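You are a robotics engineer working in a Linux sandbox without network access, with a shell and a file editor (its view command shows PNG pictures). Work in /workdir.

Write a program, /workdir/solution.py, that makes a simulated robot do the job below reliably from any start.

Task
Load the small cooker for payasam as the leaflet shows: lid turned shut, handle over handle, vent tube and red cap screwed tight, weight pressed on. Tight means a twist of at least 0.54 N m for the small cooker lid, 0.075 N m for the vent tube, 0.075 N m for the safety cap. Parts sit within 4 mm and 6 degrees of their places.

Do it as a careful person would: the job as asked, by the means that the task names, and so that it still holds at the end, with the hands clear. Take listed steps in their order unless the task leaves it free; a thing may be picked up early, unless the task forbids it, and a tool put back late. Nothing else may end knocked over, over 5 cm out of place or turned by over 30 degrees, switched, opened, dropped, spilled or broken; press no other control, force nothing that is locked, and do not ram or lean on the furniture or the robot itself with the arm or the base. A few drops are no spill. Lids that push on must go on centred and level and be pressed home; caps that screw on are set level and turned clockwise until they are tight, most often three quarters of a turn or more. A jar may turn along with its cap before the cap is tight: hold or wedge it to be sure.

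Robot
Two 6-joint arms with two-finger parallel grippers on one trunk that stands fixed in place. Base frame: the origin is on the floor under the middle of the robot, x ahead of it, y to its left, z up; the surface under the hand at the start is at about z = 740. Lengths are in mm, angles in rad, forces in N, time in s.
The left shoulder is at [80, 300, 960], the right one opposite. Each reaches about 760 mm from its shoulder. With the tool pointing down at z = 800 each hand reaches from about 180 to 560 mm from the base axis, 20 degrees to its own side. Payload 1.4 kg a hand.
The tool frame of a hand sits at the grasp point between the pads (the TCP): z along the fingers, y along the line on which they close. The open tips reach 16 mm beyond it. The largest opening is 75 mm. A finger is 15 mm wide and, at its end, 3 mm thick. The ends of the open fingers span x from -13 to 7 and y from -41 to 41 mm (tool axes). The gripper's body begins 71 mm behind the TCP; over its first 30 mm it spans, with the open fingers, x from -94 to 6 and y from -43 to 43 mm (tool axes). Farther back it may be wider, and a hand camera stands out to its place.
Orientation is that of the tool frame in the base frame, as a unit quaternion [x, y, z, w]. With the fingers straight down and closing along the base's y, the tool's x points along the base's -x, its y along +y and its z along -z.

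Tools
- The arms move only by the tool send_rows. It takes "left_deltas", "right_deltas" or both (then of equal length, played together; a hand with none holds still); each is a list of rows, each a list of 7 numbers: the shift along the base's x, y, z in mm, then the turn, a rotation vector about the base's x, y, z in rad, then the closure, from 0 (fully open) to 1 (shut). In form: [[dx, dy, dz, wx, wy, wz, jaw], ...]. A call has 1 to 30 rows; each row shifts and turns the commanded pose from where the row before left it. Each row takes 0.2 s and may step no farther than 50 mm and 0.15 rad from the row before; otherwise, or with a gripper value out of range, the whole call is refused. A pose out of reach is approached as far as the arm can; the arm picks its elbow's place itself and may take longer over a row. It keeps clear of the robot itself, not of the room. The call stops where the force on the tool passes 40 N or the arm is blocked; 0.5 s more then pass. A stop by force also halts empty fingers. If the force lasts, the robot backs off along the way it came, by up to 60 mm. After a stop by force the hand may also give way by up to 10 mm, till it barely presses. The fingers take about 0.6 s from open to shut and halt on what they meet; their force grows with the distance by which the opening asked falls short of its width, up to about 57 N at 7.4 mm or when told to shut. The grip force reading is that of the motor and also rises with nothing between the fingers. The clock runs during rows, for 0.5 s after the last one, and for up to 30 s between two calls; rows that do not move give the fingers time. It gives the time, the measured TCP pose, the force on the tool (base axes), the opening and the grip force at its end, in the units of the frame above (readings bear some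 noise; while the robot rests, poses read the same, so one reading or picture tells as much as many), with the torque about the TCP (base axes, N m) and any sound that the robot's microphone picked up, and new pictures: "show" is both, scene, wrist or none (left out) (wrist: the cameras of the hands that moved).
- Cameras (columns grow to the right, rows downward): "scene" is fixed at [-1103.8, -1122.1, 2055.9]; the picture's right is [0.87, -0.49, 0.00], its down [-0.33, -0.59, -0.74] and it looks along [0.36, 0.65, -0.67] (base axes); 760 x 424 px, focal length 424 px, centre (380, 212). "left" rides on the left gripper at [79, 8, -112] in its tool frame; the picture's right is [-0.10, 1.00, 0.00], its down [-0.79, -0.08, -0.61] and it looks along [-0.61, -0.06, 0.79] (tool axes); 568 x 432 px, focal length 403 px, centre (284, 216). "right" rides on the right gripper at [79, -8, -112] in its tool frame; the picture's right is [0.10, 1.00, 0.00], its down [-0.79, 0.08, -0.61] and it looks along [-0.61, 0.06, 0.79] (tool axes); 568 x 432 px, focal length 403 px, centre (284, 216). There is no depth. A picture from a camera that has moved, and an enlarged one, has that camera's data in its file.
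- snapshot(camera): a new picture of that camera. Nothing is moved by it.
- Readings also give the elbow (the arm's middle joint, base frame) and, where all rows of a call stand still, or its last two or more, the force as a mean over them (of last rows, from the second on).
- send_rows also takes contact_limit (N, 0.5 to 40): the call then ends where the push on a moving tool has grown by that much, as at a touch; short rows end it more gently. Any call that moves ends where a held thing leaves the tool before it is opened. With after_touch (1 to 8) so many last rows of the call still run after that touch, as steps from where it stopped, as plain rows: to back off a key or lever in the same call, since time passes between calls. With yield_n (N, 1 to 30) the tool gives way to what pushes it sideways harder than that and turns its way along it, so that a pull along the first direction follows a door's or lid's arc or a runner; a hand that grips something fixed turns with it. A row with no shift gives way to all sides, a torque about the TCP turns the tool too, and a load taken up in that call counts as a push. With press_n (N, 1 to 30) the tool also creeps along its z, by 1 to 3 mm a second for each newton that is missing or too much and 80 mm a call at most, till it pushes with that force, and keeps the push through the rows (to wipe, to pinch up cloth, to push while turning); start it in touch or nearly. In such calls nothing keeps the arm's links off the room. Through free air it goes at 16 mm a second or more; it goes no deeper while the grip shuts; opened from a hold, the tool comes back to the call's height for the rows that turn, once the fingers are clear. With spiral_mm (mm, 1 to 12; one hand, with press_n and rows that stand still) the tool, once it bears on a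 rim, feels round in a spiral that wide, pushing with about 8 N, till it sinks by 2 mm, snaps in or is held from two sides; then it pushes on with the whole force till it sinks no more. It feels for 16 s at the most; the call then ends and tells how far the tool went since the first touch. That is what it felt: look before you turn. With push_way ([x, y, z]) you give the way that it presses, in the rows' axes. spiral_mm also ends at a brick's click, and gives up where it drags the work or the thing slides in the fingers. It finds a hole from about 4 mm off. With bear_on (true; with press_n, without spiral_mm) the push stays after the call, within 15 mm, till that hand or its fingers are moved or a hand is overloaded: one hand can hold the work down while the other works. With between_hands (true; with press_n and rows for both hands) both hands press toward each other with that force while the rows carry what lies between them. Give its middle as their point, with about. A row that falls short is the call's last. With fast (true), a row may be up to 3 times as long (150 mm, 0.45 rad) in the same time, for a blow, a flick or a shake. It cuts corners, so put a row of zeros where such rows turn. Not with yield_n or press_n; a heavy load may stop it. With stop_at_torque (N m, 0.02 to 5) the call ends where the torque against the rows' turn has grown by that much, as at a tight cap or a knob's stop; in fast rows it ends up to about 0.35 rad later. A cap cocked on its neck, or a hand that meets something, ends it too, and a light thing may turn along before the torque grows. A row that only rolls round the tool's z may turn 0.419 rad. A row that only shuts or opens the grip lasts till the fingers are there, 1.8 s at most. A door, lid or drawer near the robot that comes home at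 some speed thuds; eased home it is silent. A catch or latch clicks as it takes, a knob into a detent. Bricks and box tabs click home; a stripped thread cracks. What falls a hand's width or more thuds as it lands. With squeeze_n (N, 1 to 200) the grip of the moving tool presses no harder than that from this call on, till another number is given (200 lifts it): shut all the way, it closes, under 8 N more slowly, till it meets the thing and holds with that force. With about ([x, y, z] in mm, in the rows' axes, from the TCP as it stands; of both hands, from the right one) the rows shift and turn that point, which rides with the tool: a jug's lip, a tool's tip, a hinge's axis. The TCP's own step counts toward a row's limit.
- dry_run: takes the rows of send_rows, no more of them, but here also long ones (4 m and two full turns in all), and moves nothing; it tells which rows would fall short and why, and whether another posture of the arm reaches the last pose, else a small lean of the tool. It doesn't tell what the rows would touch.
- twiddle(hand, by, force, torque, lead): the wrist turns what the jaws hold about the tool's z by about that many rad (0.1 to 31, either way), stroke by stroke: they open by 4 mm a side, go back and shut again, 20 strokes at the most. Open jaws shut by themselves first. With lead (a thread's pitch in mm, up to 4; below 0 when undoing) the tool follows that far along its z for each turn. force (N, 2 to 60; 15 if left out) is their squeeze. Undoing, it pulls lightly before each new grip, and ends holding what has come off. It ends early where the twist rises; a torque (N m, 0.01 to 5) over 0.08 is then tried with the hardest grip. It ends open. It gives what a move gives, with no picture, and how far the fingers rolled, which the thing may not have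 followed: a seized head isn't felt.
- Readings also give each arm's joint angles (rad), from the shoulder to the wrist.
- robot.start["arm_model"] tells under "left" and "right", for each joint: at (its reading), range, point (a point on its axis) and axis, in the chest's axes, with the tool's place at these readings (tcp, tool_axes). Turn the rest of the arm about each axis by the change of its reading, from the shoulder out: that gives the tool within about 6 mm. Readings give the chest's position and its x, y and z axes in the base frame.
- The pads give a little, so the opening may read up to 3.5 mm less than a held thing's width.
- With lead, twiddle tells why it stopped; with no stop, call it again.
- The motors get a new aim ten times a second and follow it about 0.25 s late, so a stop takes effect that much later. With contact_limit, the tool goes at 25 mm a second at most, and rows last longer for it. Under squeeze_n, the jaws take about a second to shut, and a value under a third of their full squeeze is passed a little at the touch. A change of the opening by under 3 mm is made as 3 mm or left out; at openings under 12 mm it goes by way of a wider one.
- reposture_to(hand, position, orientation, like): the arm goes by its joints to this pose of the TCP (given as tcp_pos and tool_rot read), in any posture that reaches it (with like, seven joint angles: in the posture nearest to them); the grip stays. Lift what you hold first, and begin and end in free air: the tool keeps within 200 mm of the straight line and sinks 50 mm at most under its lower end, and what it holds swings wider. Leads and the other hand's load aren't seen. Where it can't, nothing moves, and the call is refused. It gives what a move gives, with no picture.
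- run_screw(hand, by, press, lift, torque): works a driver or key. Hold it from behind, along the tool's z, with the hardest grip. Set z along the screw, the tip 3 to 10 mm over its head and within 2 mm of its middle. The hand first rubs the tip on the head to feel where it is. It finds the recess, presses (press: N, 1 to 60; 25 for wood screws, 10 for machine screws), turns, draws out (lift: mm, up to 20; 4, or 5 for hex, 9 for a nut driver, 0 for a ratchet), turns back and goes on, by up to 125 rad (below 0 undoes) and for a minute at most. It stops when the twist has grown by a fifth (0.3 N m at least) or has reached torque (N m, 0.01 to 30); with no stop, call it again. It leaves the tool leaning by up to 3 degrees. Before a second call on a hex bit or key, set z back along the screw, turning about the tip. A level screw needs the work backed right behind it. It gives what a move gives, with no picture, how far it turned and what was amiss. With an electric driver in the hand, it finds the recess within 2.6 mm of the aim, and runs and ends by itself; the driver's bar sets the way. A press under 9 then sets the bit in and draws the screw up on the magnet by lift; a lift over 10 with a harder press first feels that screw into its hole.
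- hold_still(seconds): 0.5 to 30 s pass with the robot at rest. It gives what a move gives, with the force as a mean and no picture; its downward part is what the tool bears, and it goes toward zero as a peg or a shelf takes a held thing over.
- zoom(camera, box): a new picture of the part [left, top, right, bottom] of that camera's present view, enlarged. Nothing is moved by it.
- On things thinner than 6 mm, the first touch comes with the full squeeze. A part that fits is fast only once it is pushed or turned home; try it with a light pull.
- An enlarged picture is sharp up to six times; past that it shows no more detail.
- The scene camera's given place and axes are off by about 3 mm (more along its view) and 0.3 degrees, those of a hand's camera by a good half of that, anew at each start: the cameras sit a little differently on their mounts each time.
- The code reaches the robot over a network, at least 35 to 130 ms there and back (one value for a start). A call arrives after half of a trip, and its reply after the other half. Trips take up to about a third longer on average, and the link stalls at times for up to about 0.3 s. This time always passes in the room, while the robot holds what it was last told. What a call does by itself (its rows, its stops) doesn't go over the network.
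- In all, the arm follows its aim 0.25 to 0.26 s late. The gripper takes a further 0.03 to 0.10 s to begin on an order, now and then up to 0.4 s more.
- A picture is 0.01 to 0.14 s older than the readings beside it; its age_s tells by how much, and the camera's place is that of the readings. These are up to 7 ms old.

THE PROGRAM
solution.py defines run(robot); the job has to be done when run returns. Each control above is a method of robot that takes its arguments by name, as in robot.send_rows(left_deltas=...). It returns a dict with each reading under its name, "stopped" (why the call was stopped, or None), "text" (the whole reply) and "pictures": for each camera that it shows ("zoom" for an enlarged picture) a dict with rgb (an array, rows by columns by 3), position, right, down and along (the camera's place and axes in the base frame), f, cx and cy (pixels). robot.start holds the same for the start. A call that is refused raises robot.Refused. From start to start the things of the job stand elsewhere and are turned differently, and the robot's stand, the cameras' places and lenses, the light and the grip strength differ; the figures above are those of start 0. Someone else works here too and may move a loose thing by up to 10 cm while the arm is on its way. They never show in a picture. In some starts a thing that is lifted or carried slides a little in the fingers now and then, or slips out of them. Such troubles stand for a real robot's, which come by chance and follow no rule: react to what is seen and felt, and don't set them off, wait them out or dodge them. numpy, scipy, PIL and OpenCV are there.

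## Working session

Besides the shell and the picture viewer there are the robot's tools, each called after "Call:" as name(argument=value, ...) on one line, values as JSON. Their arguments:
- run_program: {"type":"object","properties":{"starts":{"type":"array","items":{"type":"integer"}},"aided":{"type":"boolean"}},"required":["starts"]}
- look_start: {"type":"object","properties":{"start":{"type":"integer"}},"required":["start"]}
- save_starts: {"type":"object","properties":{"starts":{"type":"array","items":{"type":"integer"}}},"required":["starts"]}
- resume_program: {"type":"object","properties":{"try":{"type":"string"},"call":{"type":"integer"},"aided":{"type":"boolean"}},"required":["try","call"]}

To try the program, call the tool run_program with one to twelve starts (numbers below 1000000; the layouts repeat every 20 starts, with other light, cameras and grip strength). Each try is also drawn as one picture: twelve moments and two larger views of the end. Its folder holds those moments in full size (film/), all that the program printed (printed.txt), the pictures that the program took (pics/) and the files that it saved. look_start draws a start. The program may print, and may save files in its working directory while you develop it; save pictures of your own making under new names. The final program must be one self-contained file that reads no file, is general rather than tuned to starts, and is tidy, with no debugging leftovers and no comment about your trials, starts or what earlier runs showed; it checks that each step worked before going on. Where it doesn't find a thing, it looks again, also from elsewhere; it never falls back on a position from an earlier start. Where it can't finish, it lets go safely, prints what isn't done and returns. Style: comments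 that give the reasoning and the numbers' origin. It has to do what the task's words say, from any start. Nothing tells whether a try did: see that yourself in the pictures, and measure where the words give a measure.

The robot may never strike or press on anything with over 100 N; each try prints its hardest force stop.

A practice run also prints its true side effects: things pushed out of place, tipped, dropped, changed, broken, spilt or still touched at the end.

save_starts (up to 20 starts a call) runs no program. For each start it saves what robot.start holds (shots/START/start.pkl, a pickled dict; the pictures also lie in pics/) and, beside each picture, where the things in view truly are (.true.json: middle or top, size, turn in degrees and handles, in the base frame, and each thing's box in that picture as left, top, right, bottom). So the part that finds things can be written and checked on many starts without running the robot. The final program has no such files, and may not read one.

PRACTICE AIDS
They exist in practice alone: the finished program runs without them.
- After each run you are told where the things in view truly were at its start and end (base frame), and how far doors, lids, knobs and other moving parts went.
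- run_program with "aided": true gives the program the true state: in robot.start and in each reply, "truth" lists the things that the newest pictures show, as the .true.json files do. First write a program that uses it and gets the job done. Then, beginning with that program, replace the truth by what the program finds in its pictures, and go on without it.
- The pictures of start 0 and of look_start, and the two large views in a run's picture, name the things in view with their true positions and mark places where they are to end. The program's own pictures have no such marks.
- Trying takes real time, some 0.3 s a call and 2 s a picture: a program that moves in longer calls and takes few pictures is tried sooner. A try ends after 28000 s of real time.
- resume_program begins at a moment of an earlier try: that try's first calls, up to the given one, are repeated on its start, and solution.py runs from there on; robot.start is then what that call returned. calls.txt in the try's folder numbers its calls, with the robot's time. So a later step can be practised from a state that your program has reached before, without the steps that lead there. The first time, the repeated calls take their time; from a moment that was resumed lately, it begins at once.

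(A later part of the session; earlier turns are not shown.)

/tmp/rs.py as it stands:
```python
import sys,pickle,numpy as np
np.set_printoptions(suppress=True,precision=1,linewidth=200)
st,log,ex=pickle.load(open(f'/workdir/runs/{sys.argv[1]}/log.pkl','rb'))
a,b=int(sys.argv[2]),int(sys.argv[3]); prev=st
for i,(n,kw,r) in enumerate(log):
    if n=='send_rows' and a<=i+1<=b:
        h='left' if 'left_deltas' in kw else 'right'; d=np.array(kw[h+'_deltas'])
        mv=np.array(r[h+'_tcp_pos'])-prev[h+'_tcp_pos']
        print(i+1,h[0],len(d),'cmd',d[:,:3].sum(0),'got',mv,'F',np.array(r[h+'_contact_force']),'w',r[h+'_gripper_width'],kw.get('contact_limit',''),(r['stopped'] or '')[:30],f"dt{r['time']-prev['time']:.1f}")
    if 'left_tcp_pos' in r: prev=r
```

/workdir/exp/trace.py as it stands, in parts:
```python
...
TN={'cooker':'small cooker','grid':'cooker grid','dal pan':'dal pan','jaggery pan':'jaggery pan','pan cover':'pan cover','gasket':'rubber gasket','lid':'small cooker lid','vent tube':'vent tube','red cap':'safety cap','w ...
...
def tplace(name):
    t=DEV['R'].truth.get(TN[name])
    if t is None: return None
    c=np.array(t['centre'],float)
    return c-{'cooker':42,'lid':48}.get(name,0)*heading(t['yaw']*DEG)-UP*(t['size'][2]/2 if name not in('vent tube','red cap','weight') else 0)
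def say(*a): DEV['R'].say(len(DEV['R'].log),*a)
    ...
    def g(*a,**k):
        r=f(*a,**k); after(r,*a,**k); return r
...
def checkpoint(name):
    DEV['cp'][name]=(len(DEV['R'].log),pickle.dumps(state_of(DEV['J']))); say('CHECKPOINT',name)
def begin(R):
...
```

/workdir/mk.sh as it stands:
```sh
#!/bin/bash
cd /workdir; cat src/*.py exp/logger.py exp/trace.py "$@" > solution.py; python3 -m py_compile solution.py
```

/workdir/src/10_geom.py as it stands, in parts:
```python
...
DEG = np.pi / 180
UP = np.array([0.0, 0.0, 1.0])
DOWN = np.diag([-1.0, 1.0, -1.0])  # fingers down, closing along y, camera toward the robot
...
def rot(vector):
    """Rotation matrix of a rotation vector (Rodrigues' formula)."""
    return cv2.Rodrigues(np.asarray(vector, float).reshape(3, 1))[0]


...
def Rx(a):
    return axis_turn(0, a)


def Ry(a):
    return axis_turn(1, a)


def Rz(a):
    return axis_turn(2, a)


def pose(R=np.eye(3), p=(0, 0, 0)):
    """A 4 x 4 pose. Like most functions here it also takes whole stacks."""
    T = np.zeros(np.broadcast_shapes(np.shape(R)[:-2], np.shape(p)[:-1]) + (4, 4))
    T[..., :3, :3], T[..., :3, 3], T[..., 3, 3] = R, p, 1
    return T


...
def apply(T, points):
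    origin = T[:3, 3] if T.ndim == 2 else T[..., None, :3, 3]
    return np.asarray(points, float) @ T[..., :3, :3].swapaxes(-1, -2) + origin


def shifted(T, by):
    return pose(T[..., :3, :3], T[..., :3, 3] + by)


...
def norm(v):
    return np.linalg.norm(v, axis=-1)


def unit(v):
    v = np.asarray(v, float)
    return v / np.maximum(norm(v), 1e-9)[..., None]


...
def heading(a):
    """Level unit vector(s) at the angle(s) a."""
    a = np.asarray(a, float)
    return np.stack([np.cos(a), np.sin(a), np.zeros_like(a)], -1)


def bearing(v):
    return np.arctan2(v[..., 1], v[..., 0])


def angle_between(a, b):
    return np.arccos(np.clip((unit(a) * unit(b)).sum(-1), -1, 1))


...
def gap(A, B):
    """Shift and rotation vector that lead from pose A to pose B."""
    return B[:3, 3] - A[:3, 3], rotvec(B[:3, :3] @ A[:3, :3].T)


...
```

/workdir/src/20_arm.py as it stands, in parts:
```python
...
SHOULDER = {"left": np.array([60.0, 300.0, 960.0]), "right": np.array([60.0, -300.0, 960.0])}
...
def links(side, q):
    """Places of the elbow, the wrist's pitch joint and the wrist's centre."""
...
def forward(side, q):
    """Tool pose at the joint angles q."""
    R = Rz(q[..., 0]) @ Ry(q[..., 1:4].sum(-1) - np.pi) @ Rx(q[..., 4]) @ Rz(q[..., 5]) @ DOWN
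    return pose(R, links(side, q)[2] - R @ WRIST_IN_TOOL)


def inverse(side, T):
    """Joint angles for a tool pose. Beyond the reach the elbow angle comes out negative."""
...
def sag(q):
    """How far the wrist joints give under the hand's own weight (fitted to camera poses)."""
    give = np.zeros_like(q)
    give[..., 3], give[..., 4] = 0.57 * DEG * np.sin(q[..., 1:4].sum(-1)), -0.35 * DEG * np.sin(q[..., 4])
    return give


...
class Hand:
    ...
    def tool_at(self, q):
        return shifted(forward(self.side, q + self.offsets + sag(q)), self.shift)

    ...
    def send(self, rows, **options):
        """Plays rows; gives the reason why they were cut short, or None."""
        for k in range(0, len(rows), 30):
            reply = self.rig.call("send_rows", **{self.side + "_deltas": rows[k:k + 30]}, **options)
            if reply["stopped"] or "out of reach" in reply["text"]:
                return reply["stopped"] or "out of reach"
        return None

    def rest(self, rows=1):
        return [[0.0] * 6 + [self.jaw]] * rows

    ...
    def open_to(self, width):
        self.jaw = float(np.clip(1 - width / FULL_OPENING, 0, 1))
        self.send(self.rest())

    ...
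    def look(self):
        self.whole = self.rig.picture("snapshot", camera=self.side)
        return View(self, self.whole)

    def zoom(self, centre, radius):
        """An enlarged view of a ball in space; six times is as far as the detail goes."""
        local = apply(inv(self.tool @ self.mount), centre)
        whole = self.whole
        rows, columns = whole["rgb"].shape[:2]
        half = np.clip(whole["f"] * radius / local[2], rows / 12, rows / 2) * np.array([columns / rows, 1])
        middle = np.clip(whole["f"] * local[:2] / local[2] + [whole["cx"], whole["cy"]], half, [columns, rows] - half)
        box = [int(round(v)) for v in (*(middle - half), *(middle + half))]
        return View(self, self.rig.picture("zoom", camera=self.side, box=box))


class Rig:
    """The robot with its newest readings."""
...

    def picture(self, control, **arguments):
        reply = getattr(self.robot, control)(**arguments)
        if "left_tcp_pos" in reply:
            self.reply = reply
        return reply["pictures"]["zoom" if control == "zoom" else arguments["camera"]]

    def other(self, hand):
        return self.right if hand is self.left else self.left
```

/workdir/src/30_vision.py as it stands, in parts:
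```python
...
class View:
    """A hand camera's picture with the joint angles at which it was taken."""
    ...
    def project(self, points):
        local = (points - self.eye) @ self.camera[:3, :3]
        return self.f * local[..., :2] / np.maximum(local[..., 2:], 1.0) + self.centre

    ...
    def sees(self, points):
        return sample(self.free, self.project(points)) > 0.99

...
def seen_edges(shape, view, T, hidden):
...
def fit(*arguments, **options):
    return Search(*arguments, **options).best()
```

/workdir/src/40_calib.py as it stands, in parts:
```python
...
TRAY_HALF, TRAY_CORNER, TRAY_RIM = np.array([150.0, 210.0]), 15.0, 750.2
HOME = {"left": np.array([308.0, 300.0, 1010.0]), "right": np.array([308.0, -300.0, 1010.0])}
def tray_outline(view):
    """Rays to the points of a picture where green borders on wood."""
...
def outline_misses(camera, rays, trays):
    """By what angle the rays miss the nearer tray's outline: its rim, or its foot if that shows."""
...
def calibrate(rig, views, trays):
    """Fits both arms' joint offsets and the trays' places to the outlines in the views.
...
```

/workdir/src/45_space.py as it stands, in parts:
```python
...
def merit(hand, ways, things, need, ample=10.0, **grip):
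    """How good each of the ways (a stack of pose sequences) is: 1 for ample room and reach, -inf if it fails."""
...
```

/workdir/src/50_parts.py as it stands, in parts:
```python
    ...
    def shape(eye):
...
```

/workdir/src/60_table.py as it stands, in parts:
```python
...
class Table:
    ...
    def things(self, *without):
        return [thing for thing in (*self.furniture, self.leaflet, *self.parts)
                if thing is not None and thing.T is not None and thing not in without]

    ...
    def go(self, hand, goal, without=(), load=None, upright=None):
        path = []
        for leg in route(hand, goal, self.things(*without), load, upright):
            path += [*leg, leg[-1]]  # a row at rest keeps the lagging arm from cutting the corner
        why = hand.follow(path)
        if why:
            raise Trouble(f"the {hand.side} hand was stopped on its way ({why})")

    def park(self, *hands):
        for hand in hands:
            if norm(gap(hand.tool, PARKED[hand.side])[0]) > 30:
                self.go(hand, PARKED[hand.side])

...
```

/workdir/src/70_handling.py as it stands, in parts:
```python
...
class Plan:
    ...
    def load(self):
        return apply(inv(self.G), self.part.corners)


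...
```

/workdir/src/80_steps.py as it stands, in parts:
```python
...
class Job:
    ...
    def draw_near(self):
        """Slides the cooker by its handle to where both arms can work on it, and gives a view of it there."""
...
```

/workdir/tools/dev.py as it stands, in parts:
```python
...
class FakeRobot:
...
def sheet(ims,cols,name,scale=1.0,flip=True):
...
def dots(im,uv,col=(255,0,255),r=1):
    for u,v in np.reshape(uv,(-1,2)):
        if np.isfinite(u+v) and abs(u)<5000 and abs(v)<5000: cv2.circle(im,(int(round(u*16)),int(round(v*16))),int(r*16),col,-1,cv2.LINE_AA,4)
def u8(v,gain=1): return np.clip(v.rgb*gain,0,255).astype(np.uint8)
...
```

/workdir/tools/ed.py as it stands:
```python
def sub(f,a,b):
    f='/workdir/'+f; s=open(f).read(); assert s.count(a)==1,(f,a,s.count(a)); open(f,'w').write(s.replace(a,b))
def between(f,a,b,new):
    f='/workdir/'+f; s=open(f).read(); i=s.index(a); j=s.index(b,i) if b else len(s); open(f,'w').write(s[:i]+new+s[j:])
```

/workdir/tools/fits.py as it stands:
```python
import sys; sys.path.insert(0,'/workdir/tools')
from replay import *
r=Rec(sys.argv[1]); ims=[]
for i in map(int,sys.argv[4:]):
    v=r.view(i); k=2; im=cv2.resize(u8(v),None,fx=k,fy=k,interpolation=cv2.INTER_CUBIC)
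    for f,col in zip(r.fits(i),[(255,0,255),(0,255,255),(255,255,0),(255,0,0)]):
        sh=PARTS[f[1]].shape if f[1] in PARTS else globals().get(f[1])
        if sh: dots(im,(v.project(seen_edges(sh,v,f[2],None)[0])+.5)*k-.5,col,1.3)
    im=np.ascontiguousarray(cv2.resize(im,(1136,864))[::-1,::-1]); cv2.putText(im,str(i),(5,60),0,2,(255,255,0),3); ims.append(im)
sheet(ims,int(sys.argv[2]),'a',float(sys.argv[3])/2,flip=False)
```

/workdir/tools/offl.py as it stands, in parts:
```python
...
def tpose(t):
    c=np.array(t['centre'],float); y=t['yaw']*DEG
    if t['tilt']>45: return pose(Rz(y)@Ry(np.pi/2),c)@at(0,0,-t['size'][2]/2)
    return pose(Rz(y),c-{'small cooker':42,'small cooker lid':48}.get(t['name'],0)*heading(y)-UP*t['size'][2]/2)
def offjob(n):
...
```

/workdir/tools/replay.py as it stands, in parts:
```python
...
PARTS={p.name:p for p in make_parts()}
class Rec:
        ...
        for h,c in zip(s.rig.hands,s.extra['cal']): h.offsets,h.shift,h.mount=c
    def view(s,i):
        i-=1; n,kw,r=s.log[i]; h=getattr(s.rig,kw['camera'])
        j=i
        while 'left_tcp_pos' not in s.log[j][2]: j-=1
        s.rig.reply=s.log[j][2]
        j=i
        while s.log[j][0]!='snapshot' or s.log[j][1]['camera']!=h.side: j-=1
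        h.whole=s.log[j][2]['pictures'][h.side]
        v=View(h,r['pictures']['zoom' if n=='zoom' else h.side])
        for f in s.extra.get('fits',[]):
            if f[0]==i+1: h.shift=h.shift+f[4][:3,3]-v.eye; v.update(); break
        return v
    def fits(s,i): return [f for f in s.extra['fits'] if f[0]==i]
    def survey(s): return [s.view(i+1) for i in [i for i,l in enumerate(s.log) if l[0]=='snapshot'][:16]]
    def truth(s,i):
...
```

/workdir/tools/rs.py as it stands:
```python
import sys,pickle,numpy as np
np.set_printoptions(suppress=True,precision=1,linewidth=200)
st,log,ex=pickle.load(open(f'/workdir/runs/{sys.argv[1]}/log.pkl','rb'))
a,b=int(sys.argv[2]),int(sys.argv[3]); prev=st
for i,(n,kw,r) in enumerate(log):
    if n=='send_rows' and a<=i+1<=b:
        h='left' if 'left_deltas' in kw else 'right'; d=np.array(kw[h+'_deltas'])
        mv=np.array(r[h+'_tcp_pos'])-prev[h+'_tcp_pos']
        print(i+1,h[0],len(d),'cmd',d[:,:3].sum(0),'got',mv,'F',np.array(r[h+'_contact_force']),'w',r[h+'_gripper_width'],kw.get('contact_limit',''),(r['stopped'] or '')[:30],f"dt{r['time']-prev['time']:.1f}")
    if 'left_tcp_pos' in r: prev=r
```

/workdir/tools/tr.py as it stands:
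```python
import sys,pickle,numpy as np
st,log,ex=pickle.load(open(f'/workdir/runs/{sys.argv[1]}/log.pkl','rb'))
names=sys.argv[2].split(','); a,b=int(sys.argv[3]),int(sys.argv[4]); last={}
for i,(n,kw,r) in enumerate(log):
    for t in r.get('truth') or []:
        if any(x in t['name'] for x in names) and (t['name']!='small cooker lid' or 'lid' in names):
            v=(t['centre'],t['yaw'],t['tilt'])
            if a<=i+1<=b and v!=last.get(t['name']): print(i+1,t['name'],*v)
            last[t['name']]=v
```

```bash
cd /workdir && python3 tools/tr.py 028_start0 "small cooker,grid" 102 116; python3 tools/rs.py 028_start0 104 113; python3 tools/tr.py 028_start2 "small cooker,grid" 95 112;  python3 tools/rs.py 028_start2 100 107; cat > /tmp/z.py <<'E'
import sys; sys.path.insert(0,'/workdir/tools')
from replay import *
for run,cs in (('028_start0',(103,116)),('028_start2',(96,112))):
    r=Rec(run)
    for c in cs:
        f=[f for f in r.fits(c) if f[1]=='cooker'][0]; d=f[4][:3,3]-apply(f[2],UP*122); print(c,d,angle_between(d,UP)/DEG)
E
python3 /tmp/z.py; python3 tools/fits.py 028_start2 2 1.0 96 112
```

```text
102 cooker grid [213.0, -280.0, 951.0] 74.0 17
104 cooker grid [339.0, -148.0, 906.0] 74.0 16
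105 cooker grid [343.0, -147.0, 907.0] 74.0 17
106 cooker grid [344.0, -147.0, 772.0] 74.0 17
107 cooker grid [344.0, -149.0, 771.0] 74.0 17
108 cooker grid [345.0, -148.0, 771.0] 74.0 17
109 cooker grid [344.0, -149.0, 771.0] 74.0 17
110 cooker grid [344.0, -149.0, 764.0] 74.0 14
111 cooker grid [344.0, -148.0, 753.0] 75.0 0
104 r 13 cmd [130.3 138.1 -42.8] got [126.2 137.6 -44.3] F [-1.4 -1.3 -1. ] w 2.3   dt3.7
105 r 2 cmd [4.1 0.5 1.5] got [4.5 0.5 1.6] F [ 0.9  0.1 -0.2] w 2.3   dt1.0
106 r 19 cmd [  -0.7   -0.3 -136. ] got [   0.5    0.2 -135.6] F [-1.   0.7  0.4] w 2.3 10  dt6.2
107 r 2 cmd [-1.2 -0.5 -0.4] got [-0.7 -1.3 -1.3] F [ 0.4  1.4 -0.6] w 2.3   dt0.9
108 r 2 cmd [-0.5  0.8  0.9] got [-0.1  1.8  0.9] F [ 0.2 -0.4 -0.3] w 2.3   dt1.0
109 r 2 cmd [-0.4 -1.  -0. ] got [-0.3 -0.9 -0.2] F [ 1.2  0.9 -1.2] w 2.3   dt1.0
110 r 8 cmd [ -0.2  -0.1 -13.3] got [  1.9   0.6 -10.3] F [-0.2  0.3  2. ] w 1.9 10  dt2.2
111 r 1 cmd [0. 0. 0.] got [-0.7 -0.7 -1.1] F [-0.6 -1.1  0.8] w 9.7   dt0.9
112 r 5 cmd [ 0.  0. 15.] got [-0.4 -0.1 12.8] F [ 0.2 -0.4 -1.4] w 9.7   dt1.6
113 r 13 cmd [  0.3   0.2 142.9] got [ -0.2   0.  142. ] F [-0.3  0.  -1.3] w 9.7   dt3.2
95 cooker grid [202.0, -17.0, 943.0] 14.0 23
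97 cooker grid [349.0, -117.0, 911.0] 52.0 22
98 cooker grid [352.0, -119.0, 907.0] 53.0 23
99 cooker grid [350.0, -117.0, 902.0] 53.0 23
100 cooker grid [351.0, -116.0, 775.0] 54.0 23
101 cooker grid [351.0, -116.0, 771.0] 53.0 22
103 cooker grid [350.0, -115.0, 770.0] 53.0 21
104 cooker grid [348.0, -115.0, 767.0] 51.0 16
105 cooker grid [350.0, -115.0, 753.0] 50.0 0
100 l 18 cmd [   0.3    0.4 -132.1] got [  -0.3   -0.2 -128.4] F [ 0.1 -0.3 -0.3] w 1.6 10  dt6.1
101 l 2 cmd [ 0.6  0.6 -3.7] got [ 1.3  0.1 -3.7] F [ 0.7 -0.4 -0.6] w 1.6   dt1.0
102 l 2 cmd [-0.7  0.5 -0. ] got [-0.1 -0.3 -0.1] F [ 0.4  0.1 -0.6] w 1.6   dt1.0
103 l 2 cmd [-0.6  0.8  0.1] got [-0.4  1.  -1.6] F [-0.5 -0.9  0.3] w 1.6   dt1.1
104 l 7 cmd [ -0.3  -0.1 -11.8] got [ 0.5  0.3 -8.5] F [0.3 0.  1.9] w 1.6 10  dt2.0
105 l 1 cmd [0. 0. 0.] got [-0.2  0.5 -1.3] F [-1.2  0.5 -0.5] w 9.2   dt1.5
106 l 5 cmd [ 0.1 -0.1 15. ] got [-1.7  0.3 10. ] F [ 0.6  0.1 -1.4] w 9.2   dt1.7
107 l 13 cmd [  1.   -1.4 142.9] got [  2.5  -1.6 147.4] F [-1.   2.5 -0.3] w 9.2   dt3.2
103 [-230.52  -71.61  200.17] 50.33207239674594
116 [-42.    29.66 281.57] 10.348740077409817
96 [-110.98  227.95  198.4 ] 51.955131405018626
112 [-50.17  22.48 282.93] 10.995990035727958
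```

View /workdir/pics/a.png

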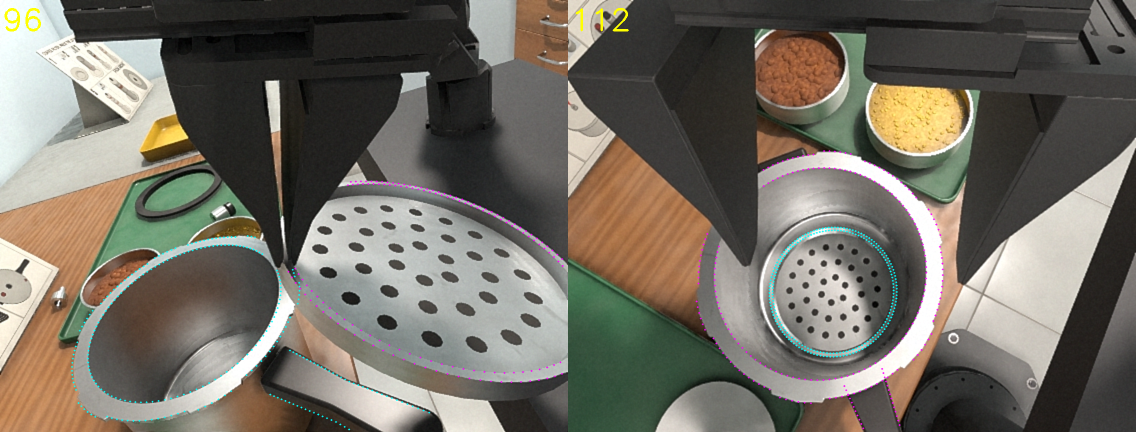

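```bash
cd /workdir && sed -i "s/{'cooker':42,'lid':48}/{'cooker':44,'lid':48}/" exp/trace.py && sed -i "s/'small cooker':42/'small cooker':44/" tools/offl.py && cat > /tmp/z.py <<'E'
import sys; sys.path.insert(0,'/workdir/tools')
from replay import *
r=Rec('028_start2'); v=r.view(96); tr=r.truth(96); print({k:tr['small cooker'][k] for k in tr['small cooker'] if k in('size','handles','centre','yaw')})
p=PARTS['cooker']; T=tpose(tr['small cooker']); f=[f for f in r.fits(96) if f[1]=='cooker'][0]
for tl in (0,2):
    F=fit(p.shape,[v],f[2],(4,4,4),(tl,tl,3),apply(f[2],UP*122)); print(apply(F.T,UP*122)-apply(T,UP*122),F.T[:3,2]/DEG,F.support,bearing(F.T[:3,0])/DEG)
k=4; c=v.project(apply(f[2],UP*122)).astype(int)
im=cv2.resize(u8(v),None,fx=k,fy=k,interpolation=cv2.INTER_CUBIC)
dots(im,(v.project(seen_edges(p.shape,v,f[2],None)[0])+.5)*k-.5,(255,0,255),1.5)
im=im[0:215*k,(c[0]-170)*k:(c[0]+125)*k]
sheet([im],1,'a')
print(v.hand.offsets/DEG,v.hand.shift,v.joints/DEG,v.f)
E
python3 /tmp/z.py
```

```text
{'centre': [320.0, -92.0, 801.0], 'size': [294.0, 178.0, 122.0], 'yaw': 140.0}
[-5.29 -1.56  4.55] [ 0.   0.  57.3] 0.5740740740740741 139.61778870194624
[-3.66 -3.27  2.69] [ 0.43  1.02 57.29] 0.8941605839416058 139.79429087944573
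[-0.37 -0.14 -0.58  0.77  0.19  3.06] [ 1.06  3.6  -4.2 ] [-63.24   6.51  97.03  52.27   2.23 -32.04] 402.7
```

View /workdir/pics/a.png

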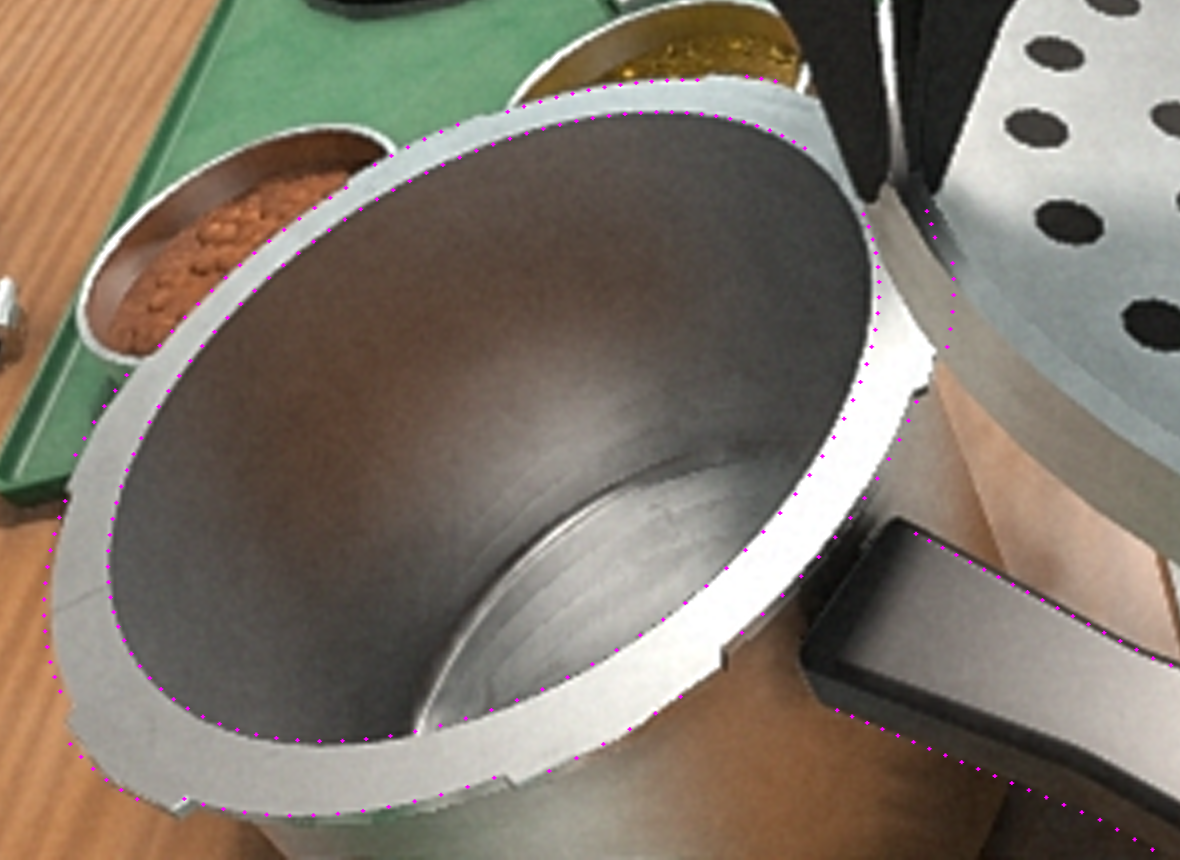

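```bash
cd /workdir && cat > tools/ba2.py <<'E'
import sys; sys.path.insert(0,'/workdir/tools')
from replay import *
def collect(run,maxn=45):
    r=Rec(run); obs=[]; seen=set()
    calls=[i+1 for i,l in enumerate(r.log) if l[0]=='snapshot']
    for c in calls:
        v=r.view(c); key=(v.hand.side,*np.round(v.joints/DEG/4))
        if key in seen: continue
        seen.add(key)
        if len(seen)>maxn: break
        tr=r.truth(c)
        for n,p in PARTS.items():
            if p.small or TN[n] not in tr or n=='lid': continue
            t=tr[TN[n]]; T=tpose(t)
            if t['tilt']>0 or T[2,3]>745.5: continue
            pts=apply(T,p.shape(UP*300)[:,0]); m=apply(T,UP*p.circles[0][1])
            if v.sees(pts).mean()<0.6 or norm(m-v.eye)>420: continue
            F=fit(p.shape,[v],T,(5,5,4),(1,1,1.5*p.handled),m)
            if F.support>0.6: obs.append((c,v.hand.side,v.joints,n,apply(inv(v.camera),apply(F.T,UP*p.circles[0][1])),F.T[:3,2]@v.camera[:3,:3],m,v.opening))
    return obs,r.extra['cal']
if __name__=='__main__':
    pickle.dump({run:collect(run) for run in sys.argv[1:]},open('/tmp/ba2.pkl','wb'))
E
python3 tools/ba2.py 028_start0 028_start1 028_start2 027_start1 && cat > /tmp/z.py <<'E'
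import sys; sys.path.insert(0,'/workdir/tools')
from replay import *
D=pickle.load(open('/tmp/ba2.pkl','rb'))
def res(side,obs,off,sh,mount):
    out=[]
    for c,s,q,n,p,z,m,o in obs:
        C=shifted(forward(side,q+off+sag(q)),sh)@mount; e=apply(C,p)-m; los=unit(m-C[:3,3]); zz=C[:3,:3]@z
        out.append([*(e-los*(e@los)),e@los,*zz[:2]/DEG,angle_between(los,-UP)/DEG])
    return np.array(out)
for run,(obs,cal) in D.items():
  for side,(off,sh,mount) in zip(('left','right'),cal):
    o=[x for x in obs if x[1]==side]
    if len(o)<6: continue
    r0=res(side,o,off,sh,mount); w=np.clip(np.sin(r0[:,6]*DEG),.1,1)[:,None]
    def cost(x): 
        r=res(side,o,off+x[:6]*DEG,sh+x[6:9],mount@pose(rot(x[9:12]*DEG))); return np.concatenate([(r[:,:3]/.7).ravel(),r[:,3]/2,(r[:,4:6]*w/.3).ravel(),x[:6]/1,x[6:9]/5,x[9:12]/.15])
    x=least_squares(cost,np.zeros(12),loss='soft_l1').x; r1=res(side,o,off+x[:6]*DEG,sh+x[6:9],mount@pose(rot(x[9:12]*DEG)))
    f=lambda r:f"lat{norm(r[:,:3]).mean():.1f}/{norm(r[:,:3]).max():.1f} dep{r[:,3].mean():.1f}+-{r[:,3].std():.1f} tilt{np.median(norm(r[:,4:6])[r[:,6]>25]):.2f}"
    print(run,side,len(o),f(r0),'->',f(r1),'d',x[:6].round(1),x[6:9].round(1),'off',(off/DEG).round(1))
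    if run=='028_start2' and side=='left':
        for a,b,c in zip(o,r0,r1): print('   ',a[0],a[3][:6],(a[2]/DEG).round(),b.round(1),c[:6].round(1))
E
python3 /tmp/z.py
```

```text
028_start0 right 13 lat3.0/5.0 dep-0.1+-1.5 tilt0.54 -> lat1.0/3.8 dep-0.2+-1.4 tilt0.34 d [-0.2 -0.2  0.1  0.1  0.   0. ] [ 1.9  3.2 -0.1] off [-0.4 -0.1 -0.1  1.   2.7 -2.5]
028_start1 right 13 lat2.9/5.0 dep0.8+-1.4 tilt0.42 -> lat0.7/1.3 dep1.4+-1.0 tilt0.60 d [ 0.2  0.5 -0.5  0.1  0.1  0.2] [-1.1 -4.4 -0. ] off [ 0.  -0.4 -0.4 -0.9 -0.7  0.8]
028_start2 right 10 lat2.3/4.2 dep0.2+-1.3 tilt0.31 -> lat0.9/1.8 dep0.4+-1.3 tilt0.36 d [ 0.1 -0.7  0.5  0.   0.   0.2] [ 0.9 -1.8 -1.5] off [ 0.3 -0.  -1.   1.7 -2.3 -0.4]
027_start1 right 12 lat2.8/4.6 dep5.0+-1.0 tilt0.57 -> lat1.0/2.4 dep0.3+-0.8 tilt0.54 d [ 0.5  0.1  1.2 -1.3 -0.1  0.1] [-0.8 -3.1 10.1] off [-0.1 -0.3 -0.2 -1.  -0.8  0.8]
```

```bash
cd /workdir && cat > /tmp/z.py <<'E'
import sys; sys.path.insert(0,'/workdir/tools')
from replay import *
r=Rec('028_start2'); M={}
for i,(n,kw,rep) in enumerate(r.log):
    if n!='snapshot': continue
    s=kw['camera']; p=rep['pictures'][s]; v=r.view(i+1)
    C=pose(np.array([p['right'],p['down'],p['along']]).T,p['position']); m=inv(v.hand.read_pose)@C
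    M.setdefault(s,m); d,w=gap(M[s],m)
    if i>30: print(i+1,s[0],'left_tcp_pos' in rep,d.round(1),(w/DEG).round(2),p.get('age_s'),end=' | ')
print(list(rep.keys()),list(p.keys()))
E
python3 /tmp/z.py
```

```text
32 r False [ 0.9  0.3 -0.4] [-0.04  0.09  0.04] 0.044 | 34 r False [ 1.1 -0.1 -0.2] [-0.09  0.09  0.02] 0.035 | 36 r False [ 0.4  0.1 -0.6] [-0.08  0.11 -0.01] 0.037 | 38 r False [-0.   0.  -0.4] [-0.05  0.06  0.06] 0.048 | 42 r False [ 0.7  0.4 -0.4] [-0.04  0.15 -0.02] 0.029 | 46 r False [ 0.  -0.2 -0.2] [-0.01  0.07  0.  ] 0.027 | 51 r False [ 0.7  0.1 -0.2] [-0.07  0.09  0.05] 0.035 | 55 r False [ 1.  -0.3 -0.3] [-0.14  0.12 -0.07] 0.041 | 58 r False [-0.1  0.3 -0.2] [0.04 0.04 0.02] 0.034 | 62 r False [-0.  -0.3 -0.4] [-0.05 -0.    0.01] 0.023 | 73 r False [ 0.9 -0.2 -0.2] [-0.11  0.12 -0.07] 0.024 | 78 l False [0.  0.1 0.1] [ 0.16 -0.02 -0.09] 0.021 | 81 l False [ 0.2  0.1 -0.3] [ 0.12  0.07 -0.07] 0.046 | 84 l False [-0.1 -0.2 -0. ] [ 0.14  0.05 -0.16] 0.044 | 88 l False [ 0.1 -0.1 -0.1] [ 0.09  0.03 -0.25] 0.049 | 94 l False [ 0.1 -0.4  0.2] [ 0.04 -0.04 -0.14] 0.04 | 96 l False [-1.1 -0.9  0. ] [ 0.07  0.01 -0.17] 0.046 | 112 r False [ 0.5  0.2 -0.5] [-0.08  0.09  0.06] 0.042 | 115 r False [ 1.   0.2 -0.2] [-0.07  0.07 -0.01] 0.024 | 118 r False [ 0.5  0.  -0.6] [-0.04  0.12  0.  ] 0.026 | 121 r False [ 0.9  0.5 -0.2] [ 0.04 -0.01 -0.08] 0.034 | ['stopped', 'text', 'time', 'left_tcp_pos', 'left_tool_rot', 'left_contact_force', 'left_mean force', 'left_ft_torque', 'left_gripper_width', 'left_gripper_force', 'left_joint angles', 'left_elbow', 'right_tcp_pos', 'right_tool_rot', 'right_contact_force', 'right_mean force', 'right_ft_torque', 'right_gripper_width', 'right_gripper_force', 'right_joint angles', 'right_elbow', "right joints allow a turn about the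 tool's z of", 'chest position', 'chest axes', 'truth', 'pictures'] ['position', 'right', 'down', 'along', 'f', 'cx', 'cy', 'age_s', 'rgb']
```

```bash
cd /workdir && cat > /tmp/z.py <<'E'
import sys; sys.path.insert(0,'/workdir/tools')
from replay import *
for run in ('028_start2','028_start1'):
  r=Rec(run)
  for i,(n,kw,rep) in enumerate(r.log):
    if n!='snapshot' or kw['camera']!='left': continue
    c=i+1; v=r.view(c); tr=r.truth(c)
    for n in ('cooker','grid','gasket','pan cover','lid'):
        p=PARTS[n]
        if TN[n] not in tr: continue
        t=tr[TN[n]]; T=tpose(t); m=apply(T,UP*p.circles[0][1])
        if t['tilt']>0 or T[2,3]>745.5 or v.sees(apply(T,p.shape(UP*300)[:,0])).mean()<0.4 or norm(m-v.eye)>480 or angle_between(v.eye-m,UP)<25*DEG: continue
        F=fit(p.shape,[v],T,(6,6,4),(1.5,1.5,1.5*p.handled),m)
        if F.support>0.55: print(c,n[:6],(v.joints/DEG).round().astype(int),f's{F.support:.2f}',(apply(F.T,UP*p.circles[0][1])-m).round(1),(F.T[:2,2]/DEG).round(1),round(v.opening))
E
python3 /tmp/z.py
```

```text
5 lid [ 0  3 97 80  0  0] s0.73 [-0.   0.  -6.2] [ 0.3 -0. ] 75
9 lid [ 20 -10 107  76 -13 -65] s0.68 [ 0.4  1.9 -6. ] [0.3 0.1] 75
11 cooker [-22  19  77  75 -13 -51] s0.91 [-2.3 -3.1 -4.1] [0.  0.5] 75
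11 grid [-22  19  77  75 -13 -51] s0.86 [-0.4 -4.9 -6.5] [0.3 0.4] 75
14 lid [ -8 -11 115  76 -20  88] s0.82 [ 0.2  0.4 -4.6] [ 0.4 -0.6] 75
16 lid [-24 -18 114  76  12  54] s0.78 [-0.5 -1.6 -5.4] [ 0.2 -0.1] 75
78 grid [-27  54  53  58   0  -2] s0.92 [ 0.1 -6.   1.5] [-0.2  0.2] 75
81 grid [-22  57  57  47   7  18] s0.90 [ 2.3 -2.6 -0.6] [-0.3  0.3] 24
84 grid [-22  58  60  43   7  18] s0.58 [-1.4 -1.5  1.2] [0.4 1. ] 24
88 grid [-22  58  60  43   7  18] s0.83 [ 0.7 -5.6  0.2] [-0.3  0.2] 24
96 cooker [-63   7  97  52   2 -32] s0.90 [-3.6 -3.4  2.6] [0.4 1. ] 2
5 lid [ 0  3 97 80  0 -1] s0.75 [-2.1 -2.4 -5.5] [0.4 0.3] 75
11 grid [-22  19  77  75 -12 -52] s0.86 [-0.7 -6.5 -6.7] [0.7 0.3] 75
97 grid [-25  63  48  44   9  21] s0.86 [ 3.3 -4.3  1.3] [-0.1  0.3] 24
101 grid [-25  64  49  41   9  22] s0.75 [ 1.8 -6.6  1. ] [-0.   0.6] 24
105 grid [-26  64  48  42  10  23] s0.78 [ 1.7 -7.2 -2.2] [-0.1  0.4] 24
114 cooker [-48   3  91  57 -13 -52] s0.74 [-4.9 -6.8  2.1] [0.5 1. ] 2
135 grid [-24  65  40  48   9  21] s0.87 [ 4.2 -6.6 -2.1] [-0.2 -0.1] 24
139 grid [-25  68  41  45  10  22] s0.86 [ 6.1 -6.6 -0.9] [-0.4  0.6] 24
153 grid [-25  66  29  67  -1  -2] s0.95 [ 10.3 -10.3   1.2] [-0.8  0.6] 74
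156 grid [-23  62  47  43   8  19] s0.89 [ 3.3 -4.5 -3.4] [-0.3  0.1] 23
160 grid [-22  60  57  35   8  19] s0.82 [ 1.9 -4.2  1.2] [-0.1  0.4] 23
169 cooker [-50   6  97  49 -17 -60] s0.80 [-5.2 -6.9  5. ] [0.7 0.9] 2
```

```bash
cd /workdir && cat > tools/cal2.py <<'E'
import sys; sys.path.insert(0,'/workdir/tools')
from replay import *
def campose(p): 
    u,_,v=np.linalg.svd(np.array([p['right'],p['down'],p['along']]).T); return pose(u@v,p['position'])
def exactq(r,c):
    n,kw,rep=r.log[c-1]; s=kw['camera']; h=getattr(r.rig,s); keep=r.rig.reply; r.rig.reply=r.start
    m=inv(h.read_pose)@campose(r.start['pictures'][s]); r.rig.reply=keep
    return inverse(s,campose(rep['pictures'][s])@inv(m))
def collect(run):
    r=Rec(run); obs=[]; seen=set(); views=[]
    for i,(n,kw,rep) in enumerate(r.log):
        if n!='snapshot': continue
        c=i+1; v=r.view(c); q=exactq(r,c); key=(v.hand.side,*np.round(q/DEG/5))
        if key in seen and len(views)>=16: continue
        if len(views)>45: break
        seen.add(key); tr=r.truth(c); views.append((c,v.hand.side,v.joints,q,tray_outline(v),v.f))
        for n,p in PARTS.items():
            if p.small or TN[n] not in tr: continue
            t=tr[TN[n]]; T=tpose(t); m=apply(T,UP*p.circles[0][1])
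            if t['tilt']>0 or T[2,3]>745.5 or v.sees(apply(T,p.shape(UP*300)[:,0])).mean()<0.4 or norm(m-v.eye)>420: continue
            F=fit(p.shape,[v],T,(6,6,5),(1.5,1.5,1.5*p.handled),m)
            if F.support>0.65: obs.append((c,v.hand.side,q,n,apply(inv(v.camera),apply(F.T,UP*p.circles[0][1])),F.T[:3,2]@v.camera[:3,:3],m))
    tr=r.truth(40); return dict(obs=obs,views=views,cal=r.extra['cal'],trays=[[*tr[k]['centre'][:2],tr[k]['yaw']*DEG+np.pi/2] for k in('trayL','trayR')])
if __name__=='__main__':
    pickle.dump({run:collect(run) for run in sys.argv[1:]},open('/tmp/cal2.pkl','wb'))
E
python3 - <<'E'
import pickle
st,log,ex=pickle.load(open('/workdir/runs/028_start2/log.pkl','rb')); r=log[94][2]
print(r['left_tool_rot'],r['left_joint angles'],r['chest position'],r['chest axes'],log[95][2]['pictures']['left']['along'],log[95][2]['pictures']['left']['position'])
E
time python3 tools/cal2.py 028_start0 028_start1 028_start2 027_start1 027_start0
```

```text
[0.72, 0.662, -0.038, 0.207] [1.103, 0.113, 0.0, 1.693, 0.913, 1.609, -0.56] [0.2, -0.0, 959.9] [[1.0, 0.0, 0.0], [0.0, 1.0, 0.0], [0.0, 0.0, 1.0]] [ 0.0411 -0.8441 -0.5346] [ 243.1   99.2 1068.3]
real	0m29.056s
user	0m27.159s
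sys	0m1.218s
```

```bash
cd /workdir && cat > tools/cal3.py <<'E'
import sys; sys.path.insert(0,'/workdir/tools')
from replay import *
D=pickle.load(open('/tmp/cal2.pkl','rb'))
class V:
    def __init__(s,h,q,rays,f): s.hand,s.joints,s.rays,s.f=h,q,rays,f
    def update(s): pass
import dev; G=dev.calibrate.__globals__; G['tray_outline']=lambda v:v.rays
def score(rig,obs):
    out=[]
    for h in rig.hands:
        o=[x for x in obs if x[1]==h.side]; E=[]
        for c,s,q,n,p,z,m in o:
            C=h.tool_at(q)@h.mount; E.append([*(apply(C,p)-m),*(C[:3,:3]@z)[:2]/DEG,angle_between(C[:3,3]-m,UP)/DEG])
        E=np.array(E); k=E[:,5]>25
        out+=[*E[:,:3].mean(0),norm(E[:,:2]-E[:,:2].mean(0)).mean(),E[:,2].std(),norm(E[k,3:5]).mean()]
    return np.array(out)
def test(exact,n,verbose=False):
    S=[]
    for run,d in D.items():
        rig=Rig(FakeRobot({}))
        for h,c in zip(rig.hands,d['cal']): h.mount=c[2]
        vs=[V(getattr(rig,s),q if exact else q0,rays,f) for c,s,q0,q,rays,f in d['views'][:n] if len(rays)]
        tr,miss=calibrate(rig,vs,d['trays']); s=score(rig,d['obs']); S.append(s)
        if verbose: print(run,f'{miss:.2f}',s.round(1),np.round(np.r_[rig.left.offsets[:3],rig.right.offsets[:3]]/DEG,1))
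    print(exact,n,np.sqrt((np.array(S)**2).mean(0)).round(2))
if __name__=='__main__':
    print('per hand: mean xyz, xy scatter, z scatter, tilt'); test(0,16); test(1,16,1); test(1,50,1)
E
python3 tools/cal3.py
```

```text
per hand: mean xyz, xy scatter, z scatter, tilt
0 16 [2.79 4.47 2.26 2.82 1.15 0.7  1.86 1.2  2.17 2.2  1.47 0.66]
028_start0 0.51 [-3.2 -2.8  1.1  2.3  0.8  1.  -3.5 -3.1  3.   2.4  1.9  1. ] [ 0.  -0.  -0.3 -0.3  0.1 -0. ]
028_start1 0.64 [ 2.8 -6.8  3.1  3.8  1.6  0.7  2.   1.5 -2.2  1.8  1.4  0.6] [-0.3 -0.2 -0.3 -0.1 -0.5 -0.3]
028_start2 0.95 [ 0.7 -4.4  1.   3.   1.8  0.8 -0.2  1.   0.2  2.6  1.7  0.4] [-0.1 -0.1 -0.4  0.4  0.1 -0.9]
027_start1 0.81 [ 4.4 -4.8  1.2  1.2  0.4  0.6  1.2  0.7 -1.1  1.6  0.9  0.6] [-0.2 -0.1 -0.3 -0.2 -0.5 -0.3]
027_start0 0.52 [-1.3 -1.4  1.1  2.3  0.6  0.7 -3.1 -1.7  3.2  1.9  1.3  0.8] [ 0.1 -0.  -0.3 -0.2  0.1 -0. ]
1 16 [2.8  4.44 1.72 2.68 1.19 0.78 2.33 1.8  2.23 2.09 1.5  0.71]
028_start0 0.51 [-5.2 -2.3  1.1  2.6  0.7  1.  -4.2 -3.2  1.2  2.4  2.   1.3] [-0.3  0.  -0.3 -0.5  1.1 -0.2]
028_start1 1.65 [-0.9 -5.5 -0.5  3.5  2.6  0.4 -0.   1.  -5.3  2.7  1.4  1. ] [-0.3  1.  -0.5 -0.3  0.5  0.2]
028_start2 0.80 [-0.7 -1.4 -1.   3.3  2.3  0.5 -1.3 -0.9 -0.8  2.6  1.7  0.4] [ 0.2  0.5  0.5  0.4  0.7 -0.6]
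027_start1 1.04 [ 1.6 -0.1 -2.2  1.4  0.5  0.8 -1.8 -0.4 -2.2  2.   0.8  0.8] [-0.3  0.3  0.4  0.2  0.4 -0.6]
027_start0 0.68 [-3.5 -2.6 -0.3  2.2  0.5  0.8 -3.3 -1.5  0.8  1.5  1.7  1. ] [ 0.2  0.7  0.1 -0.5  0.8 -0.2]
1 50 [2.95 2.98 1.2  2.7  1.63 0.72 2.57 1.69 2.68 2.29 1.56 0.96]
```

```bash
cd /workdir && cat > tools/cal4.py <<'E'
import sys; sys.path.insert(0,'/workdir/tools')
from cal3 import *
runs=list(D); HALF0=TRAY_HALF.copy()
def cam(side,q,own,g,mount):
    s=np.zeros(6); el,pi,wr=links(side,q); out=heading(q[0]); sh=SHOULDER[side]
    s[1]=g[0]*((wr-sh)@out)/400; s[2]=g[1]*((wr-el)@out)/300; s[3]=g[2]*np.sin(q[1:4].sum()); s[4]=g[3]*np.sin(q[4])
    qq=q+own[:6]*DEG+sag(q)+s*DEG
    home=inverse(side,pose(DOWN,HOME[side])); c=HOME[side]-forward(side,home+own[:6]*DEG)[:3,3]+own[6:9]
    return shifted(forward(side,qq),c)@mount@pose(rot(own[9:12]*DEG),own[12:15])
def resid(run,x,g,parts=1,trays=1,detail=False):
    d=D[run]; G['TRAY_HALF']=HALF0+g[4]; G['TRAY_RIM']=750.2+g[5]; R=[]; P=[]; own={'left':x[:15],'right':x[15:30]}; mounts={'left':d['cal'][0][2],'right':d['cal'][1][2]}
    tr=np.array(d['trays'])+x[30:].reshape(2,3)*[1,1,DEG]
    for c,s,q0,q,rays,f in d['views'][:16]:
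        m=f*outline_misses(cam(s,q,own[s],g,mounts[s]),rays[::3],tr); R.append(m if detail else trays*np.sign(m)*np.sqrt(np.log1p(m**2)*20/max(len(m),20)))
    for c,s,q,n,p,z,m in d['obs']:
        C=cam(s,q,own[s],g,mounts[s]); e=apply(C,p)-m; los=unit(m-C[:3,3]); w=np.sin(angle_between(los,-UP))
        P.append([*(e-los*(e@los)),e@los,*(C[:3,:3]@z)[:2]/DEG*w])
    P=np.array(P)
    if detail: return np.median(np.abs(np.concatenate(R))),P
    pr=np.r_[[1,1,1,4,4,4,4,4,4,.2,.2,.2,.7,.7,.7]*2,[.5,.5,.4]*2]
    Pw=P/[.7,.7,.7,2,.3,.3]; return np.concatenate(R+[parts*(np.sign(Pw)*np.sqrt(2*np.log1p(Pw**2/2))).ravel(),x/pr])
def start(run):
    c=D[run]['cal']; return np.r_[c[0][0]/DEG,np.zeros(9),c[1][0]/DEG,np.zeros(15)]
if __name__=='__main__':
  X=[]
  for run in runs:
    x=least_squares(lambda x:resid(run,x,np.zeros(6)),start(run),method='lm',max_nfev=400).x; X.append(x); m,P=resid(run,x,np.zeros(6),detail=True)
    print(run,f'px{m:.2f} lat{np.median(norm(P[:,:3])):.2f} dep{P[:,3].mean():.1f} tilt{np.median(norm(P[:,4:])):.2f}',x[:15].round(1),x[15:30].round(1))
  f=lambda y:np.concatenate([resid(run,y[6+36*i:42+36*i],y[:6]) for i,run in enumerate(runs[:3])]+[y[:6]])
  y=least_squares(f,np.r_[np.zeros(6),*X[:3]],method='lm',max_nfev=600).x; print('shared',y[:6])
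  for i,run in enumerate(runs[:3]):
    x=y[6+36*i:42+36*i]; m,P=resid(run,x,y[:6],detail=True); print(run,f'px{m:.2f} lat{np.median(norm(P[:,:3])):.2f} dep{P[:,3].mean():.1f} tilt{np.median(norm(P[:,4:])):.2f}',x[:15].round(1),x[15:30].round(1))
E
time python3 tools/cal4.py
```

```text
028_start0 px0.43 lat1.15 dep-1.3 tilt0.35 [ 0.3 -0.2 -1.2  0.3 -0.4 -0.9  1.   0.2  1.1  0.1  0.   0.  -0.  -0.7 -1. ] [-0.5 -0.  -0.5  1.4  2.9 -2.6  2.7  1.   1.5 -0.2 -0.  -0.2  0.8 -0.4 -0.8]
028_start1 px0.67 lat1.26 dep0.9 tilt0.30 [ 0.1 -0.1  2.   1.9  1.1  1.3  0.   0.5 -0.7 -0.4 -0.  -0.  -0.2 -0.6 -2.6] [ 0.1 -0.2 -0.4 -0.9 -0.6  1.   1.3 -0.7  1.8 -0.1 -0.  -0.2  0.6 -0.8 -1.7]
028_start2 px0.42 lat1.24 dep0.3 tilt0.14 [ 0.1  0.  -0.2  0.5  0.1  3.   1.4  1.   0.3 -0.2 -0.   0.1 -0.6 -0.9 -2.5] [ 0.9 -0.3 -2.   2.9 -2.3 -0.4 -1.3 -2.3 -0.7 -0.2  0.1  0.   0.1  1.5 -1.3]
027_start1 px0.59 lat0.87 dep0.0 tilt0.06 [-0.1 -0.2 -0.8  4.2  1.2  1.4 -2.9 -0.2  0.2 -0.3 -0.  -0.1  0.1 -0.1 -1.5] [ 0.2 -0.4  0.2 -1.3 -0.6  0.9  1.2 -0.   0.6 -0.1 -0.  -0.1  0.3 -0.4 -1.8]
027_start0 px0.50 lat1.02 dep-0.5 tilt0.21 [ 0.3  0.3  0.2 -1.4 -0.4 -1.2  2.3  0.9  1.2  0.  -0.  -0.   0.  -0.8 -1.2] [-0.6 -0.5  0.9  0.3  2.9 -2.6  1.7  0.7 -0.4 -0.2 -0.  -0.2  0.9  0.1 -0.6]
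shared [ 0.62  0.36  0.52 -0.38  0.23 -2.65]
028_start0 px0.38 lat1.05 dep-0.8 tilt0.38 [ 0.2 -1.4  0.7 -1.2 -0.4 -0.9  2.4  0.4  3.4  0.2  0.   0.  -0.1 -0.9 -0.2] [-0.5 -0.8  0.1  0.9  2.7 -2.7  3.4  1.3  5.2  0.   0.  -0.2  1.  -0.3  0.3]
028_start1 px0.46 lat1.13 dep1.4 tilt0.34 [ 0.3 -1.4  1.7  2.4  1.2  1.4 -2.  -1.5  2.  -0.2 -0.  -0.1  0.4 -0.4 -1.2] [ 0.1 -1.4  0.8 -1.7 -0.7  0.9  2.2  0.6  4.6  0.1 -0.  -0.1  0.3 -0.2 -1.2]
028_start2 px0.36 lat0.78 dep0.9 tilt0.20 [-0.  -1.5  0.6  0.2  0.1  3.1  1.   0.5  2.  -0.  -0.   0.1 -0.4 -0.5 -1.2] [ 0.8 -1.3  0.2  1.  -2.3 -0.4  0.1 -1.8  2.8 -0.1  0.1  0.1 -0.   1.2 -0.3]
real	3m32.513s
user	3m29.635s
sys	0m0.111s
```

```bash
cd /workdir && python3 - <<'E'
import sys; sys.path.insert(0,'tools')
from ed import *
sub('src/20_arm.py','''        self.whole = self.rig.picture("snapshot", camera=self.side)
''','''        """A picture after a row at rest, so that the arm has stopped creeping and the readings go with it."""
        self.send(self.rest(), show="wrist")
        self.whole = self.rig.reply["pictures"][self.side]
''')
sub('src/20_arm.py','''View(self, self.rig.picture("zoom", camera=self.side, box=box))''','''View(self, self.rig.robot.zoom(camera=self.side, box=box)["pictures"]["zoom"])''')
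between('src/20_arm.py','    def picture(self','    def other(','')
between('tools/replay.py','    def view(s,i):','    def fits(','''    def side(s,i):
        n,kw,r=s.log[i-1]; return kw.get('camera') or ('left' if 'left_deltas' in kw else 'right')
    def shots(s): return [i+1 for i,(n,kw,r) in enumerate(s.log) if n=='snapshot' or kw.get('show')]
    def view(s,i):
        n,kw,r=s.log[i-1]; h=getattr(s.rig,s.side(i)); j=i-1
        while 'left_tcp_pos' not in s.log[j][2]: j-=1
        s.rig.reply=s.log[j][2]
        h.whole=s.log[max(c for c in s.shots() if c<=i and s.side(c)==h.side)-1][2]['pictures'][h.side]
        v=View(h,r['pictures']['zoom' if n=='zoom' else h.side])
        for f in s.extra.get('fits',[]):
            if f[0]==i: h.shift=h.shift+f[4][:3,3]-v.eye; v.update(); break
        return v
''')
sub('tools/replay.py',"[s.view(i+1) for i in [i for i,l in enumerate(s.log) if l[0]=='snapshot'][:16]]","[s.view(i) for i in s.shots()[:16]]")
E
cat > exp/m2.py <<'E'
@traced
def run(R):
    J=begin(R); t=J.table; J.draw_near(); rng=np.random.default_rng(1); checkpoint('drawn')
    for hand in J.rig.hands:
        t.park(J.rig.other(hand)); hand.open_to(30); n=0
        own=[p for p in (J.layers[0],J.lid) ] if hand.side=='left' else [J.layers[4],J.layers[2]]
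        for k in range(3000):
            if n>=44: break
            part=J.cooker if n<30 else own[n%2]
            target=part.middle; R_=Rz(bearing(target-SHOULDER[hand.side])+rng.uniform(-130,130)*DEG)@Ry(rng.uniform(-32,30)*DEG)@Rx(rng.uniform(-20,20)*DEG)@DOWN
            sight=hand.mount[:3,:3]@unit([rng.uniform(-.25,.25),-0.24,1]); T=pose(R_,target-R_@(hand.mount[:3,3]+rng.uniform(2.3*part.radius+30,330)*sight))
            if not 20*DEG<angle_between(R_@sight,-UP)<58*DEG or merit(hand,T[None,None],t.things(),20,30)[0]==-np.inf: continue
            try: t.go(hand,T)
            except Trouble: continue
            hand.look(); n+=1
    t.park(*J.rig.hands)
E
./mk.sh exp/m2.py
```

```text
(no output)
```

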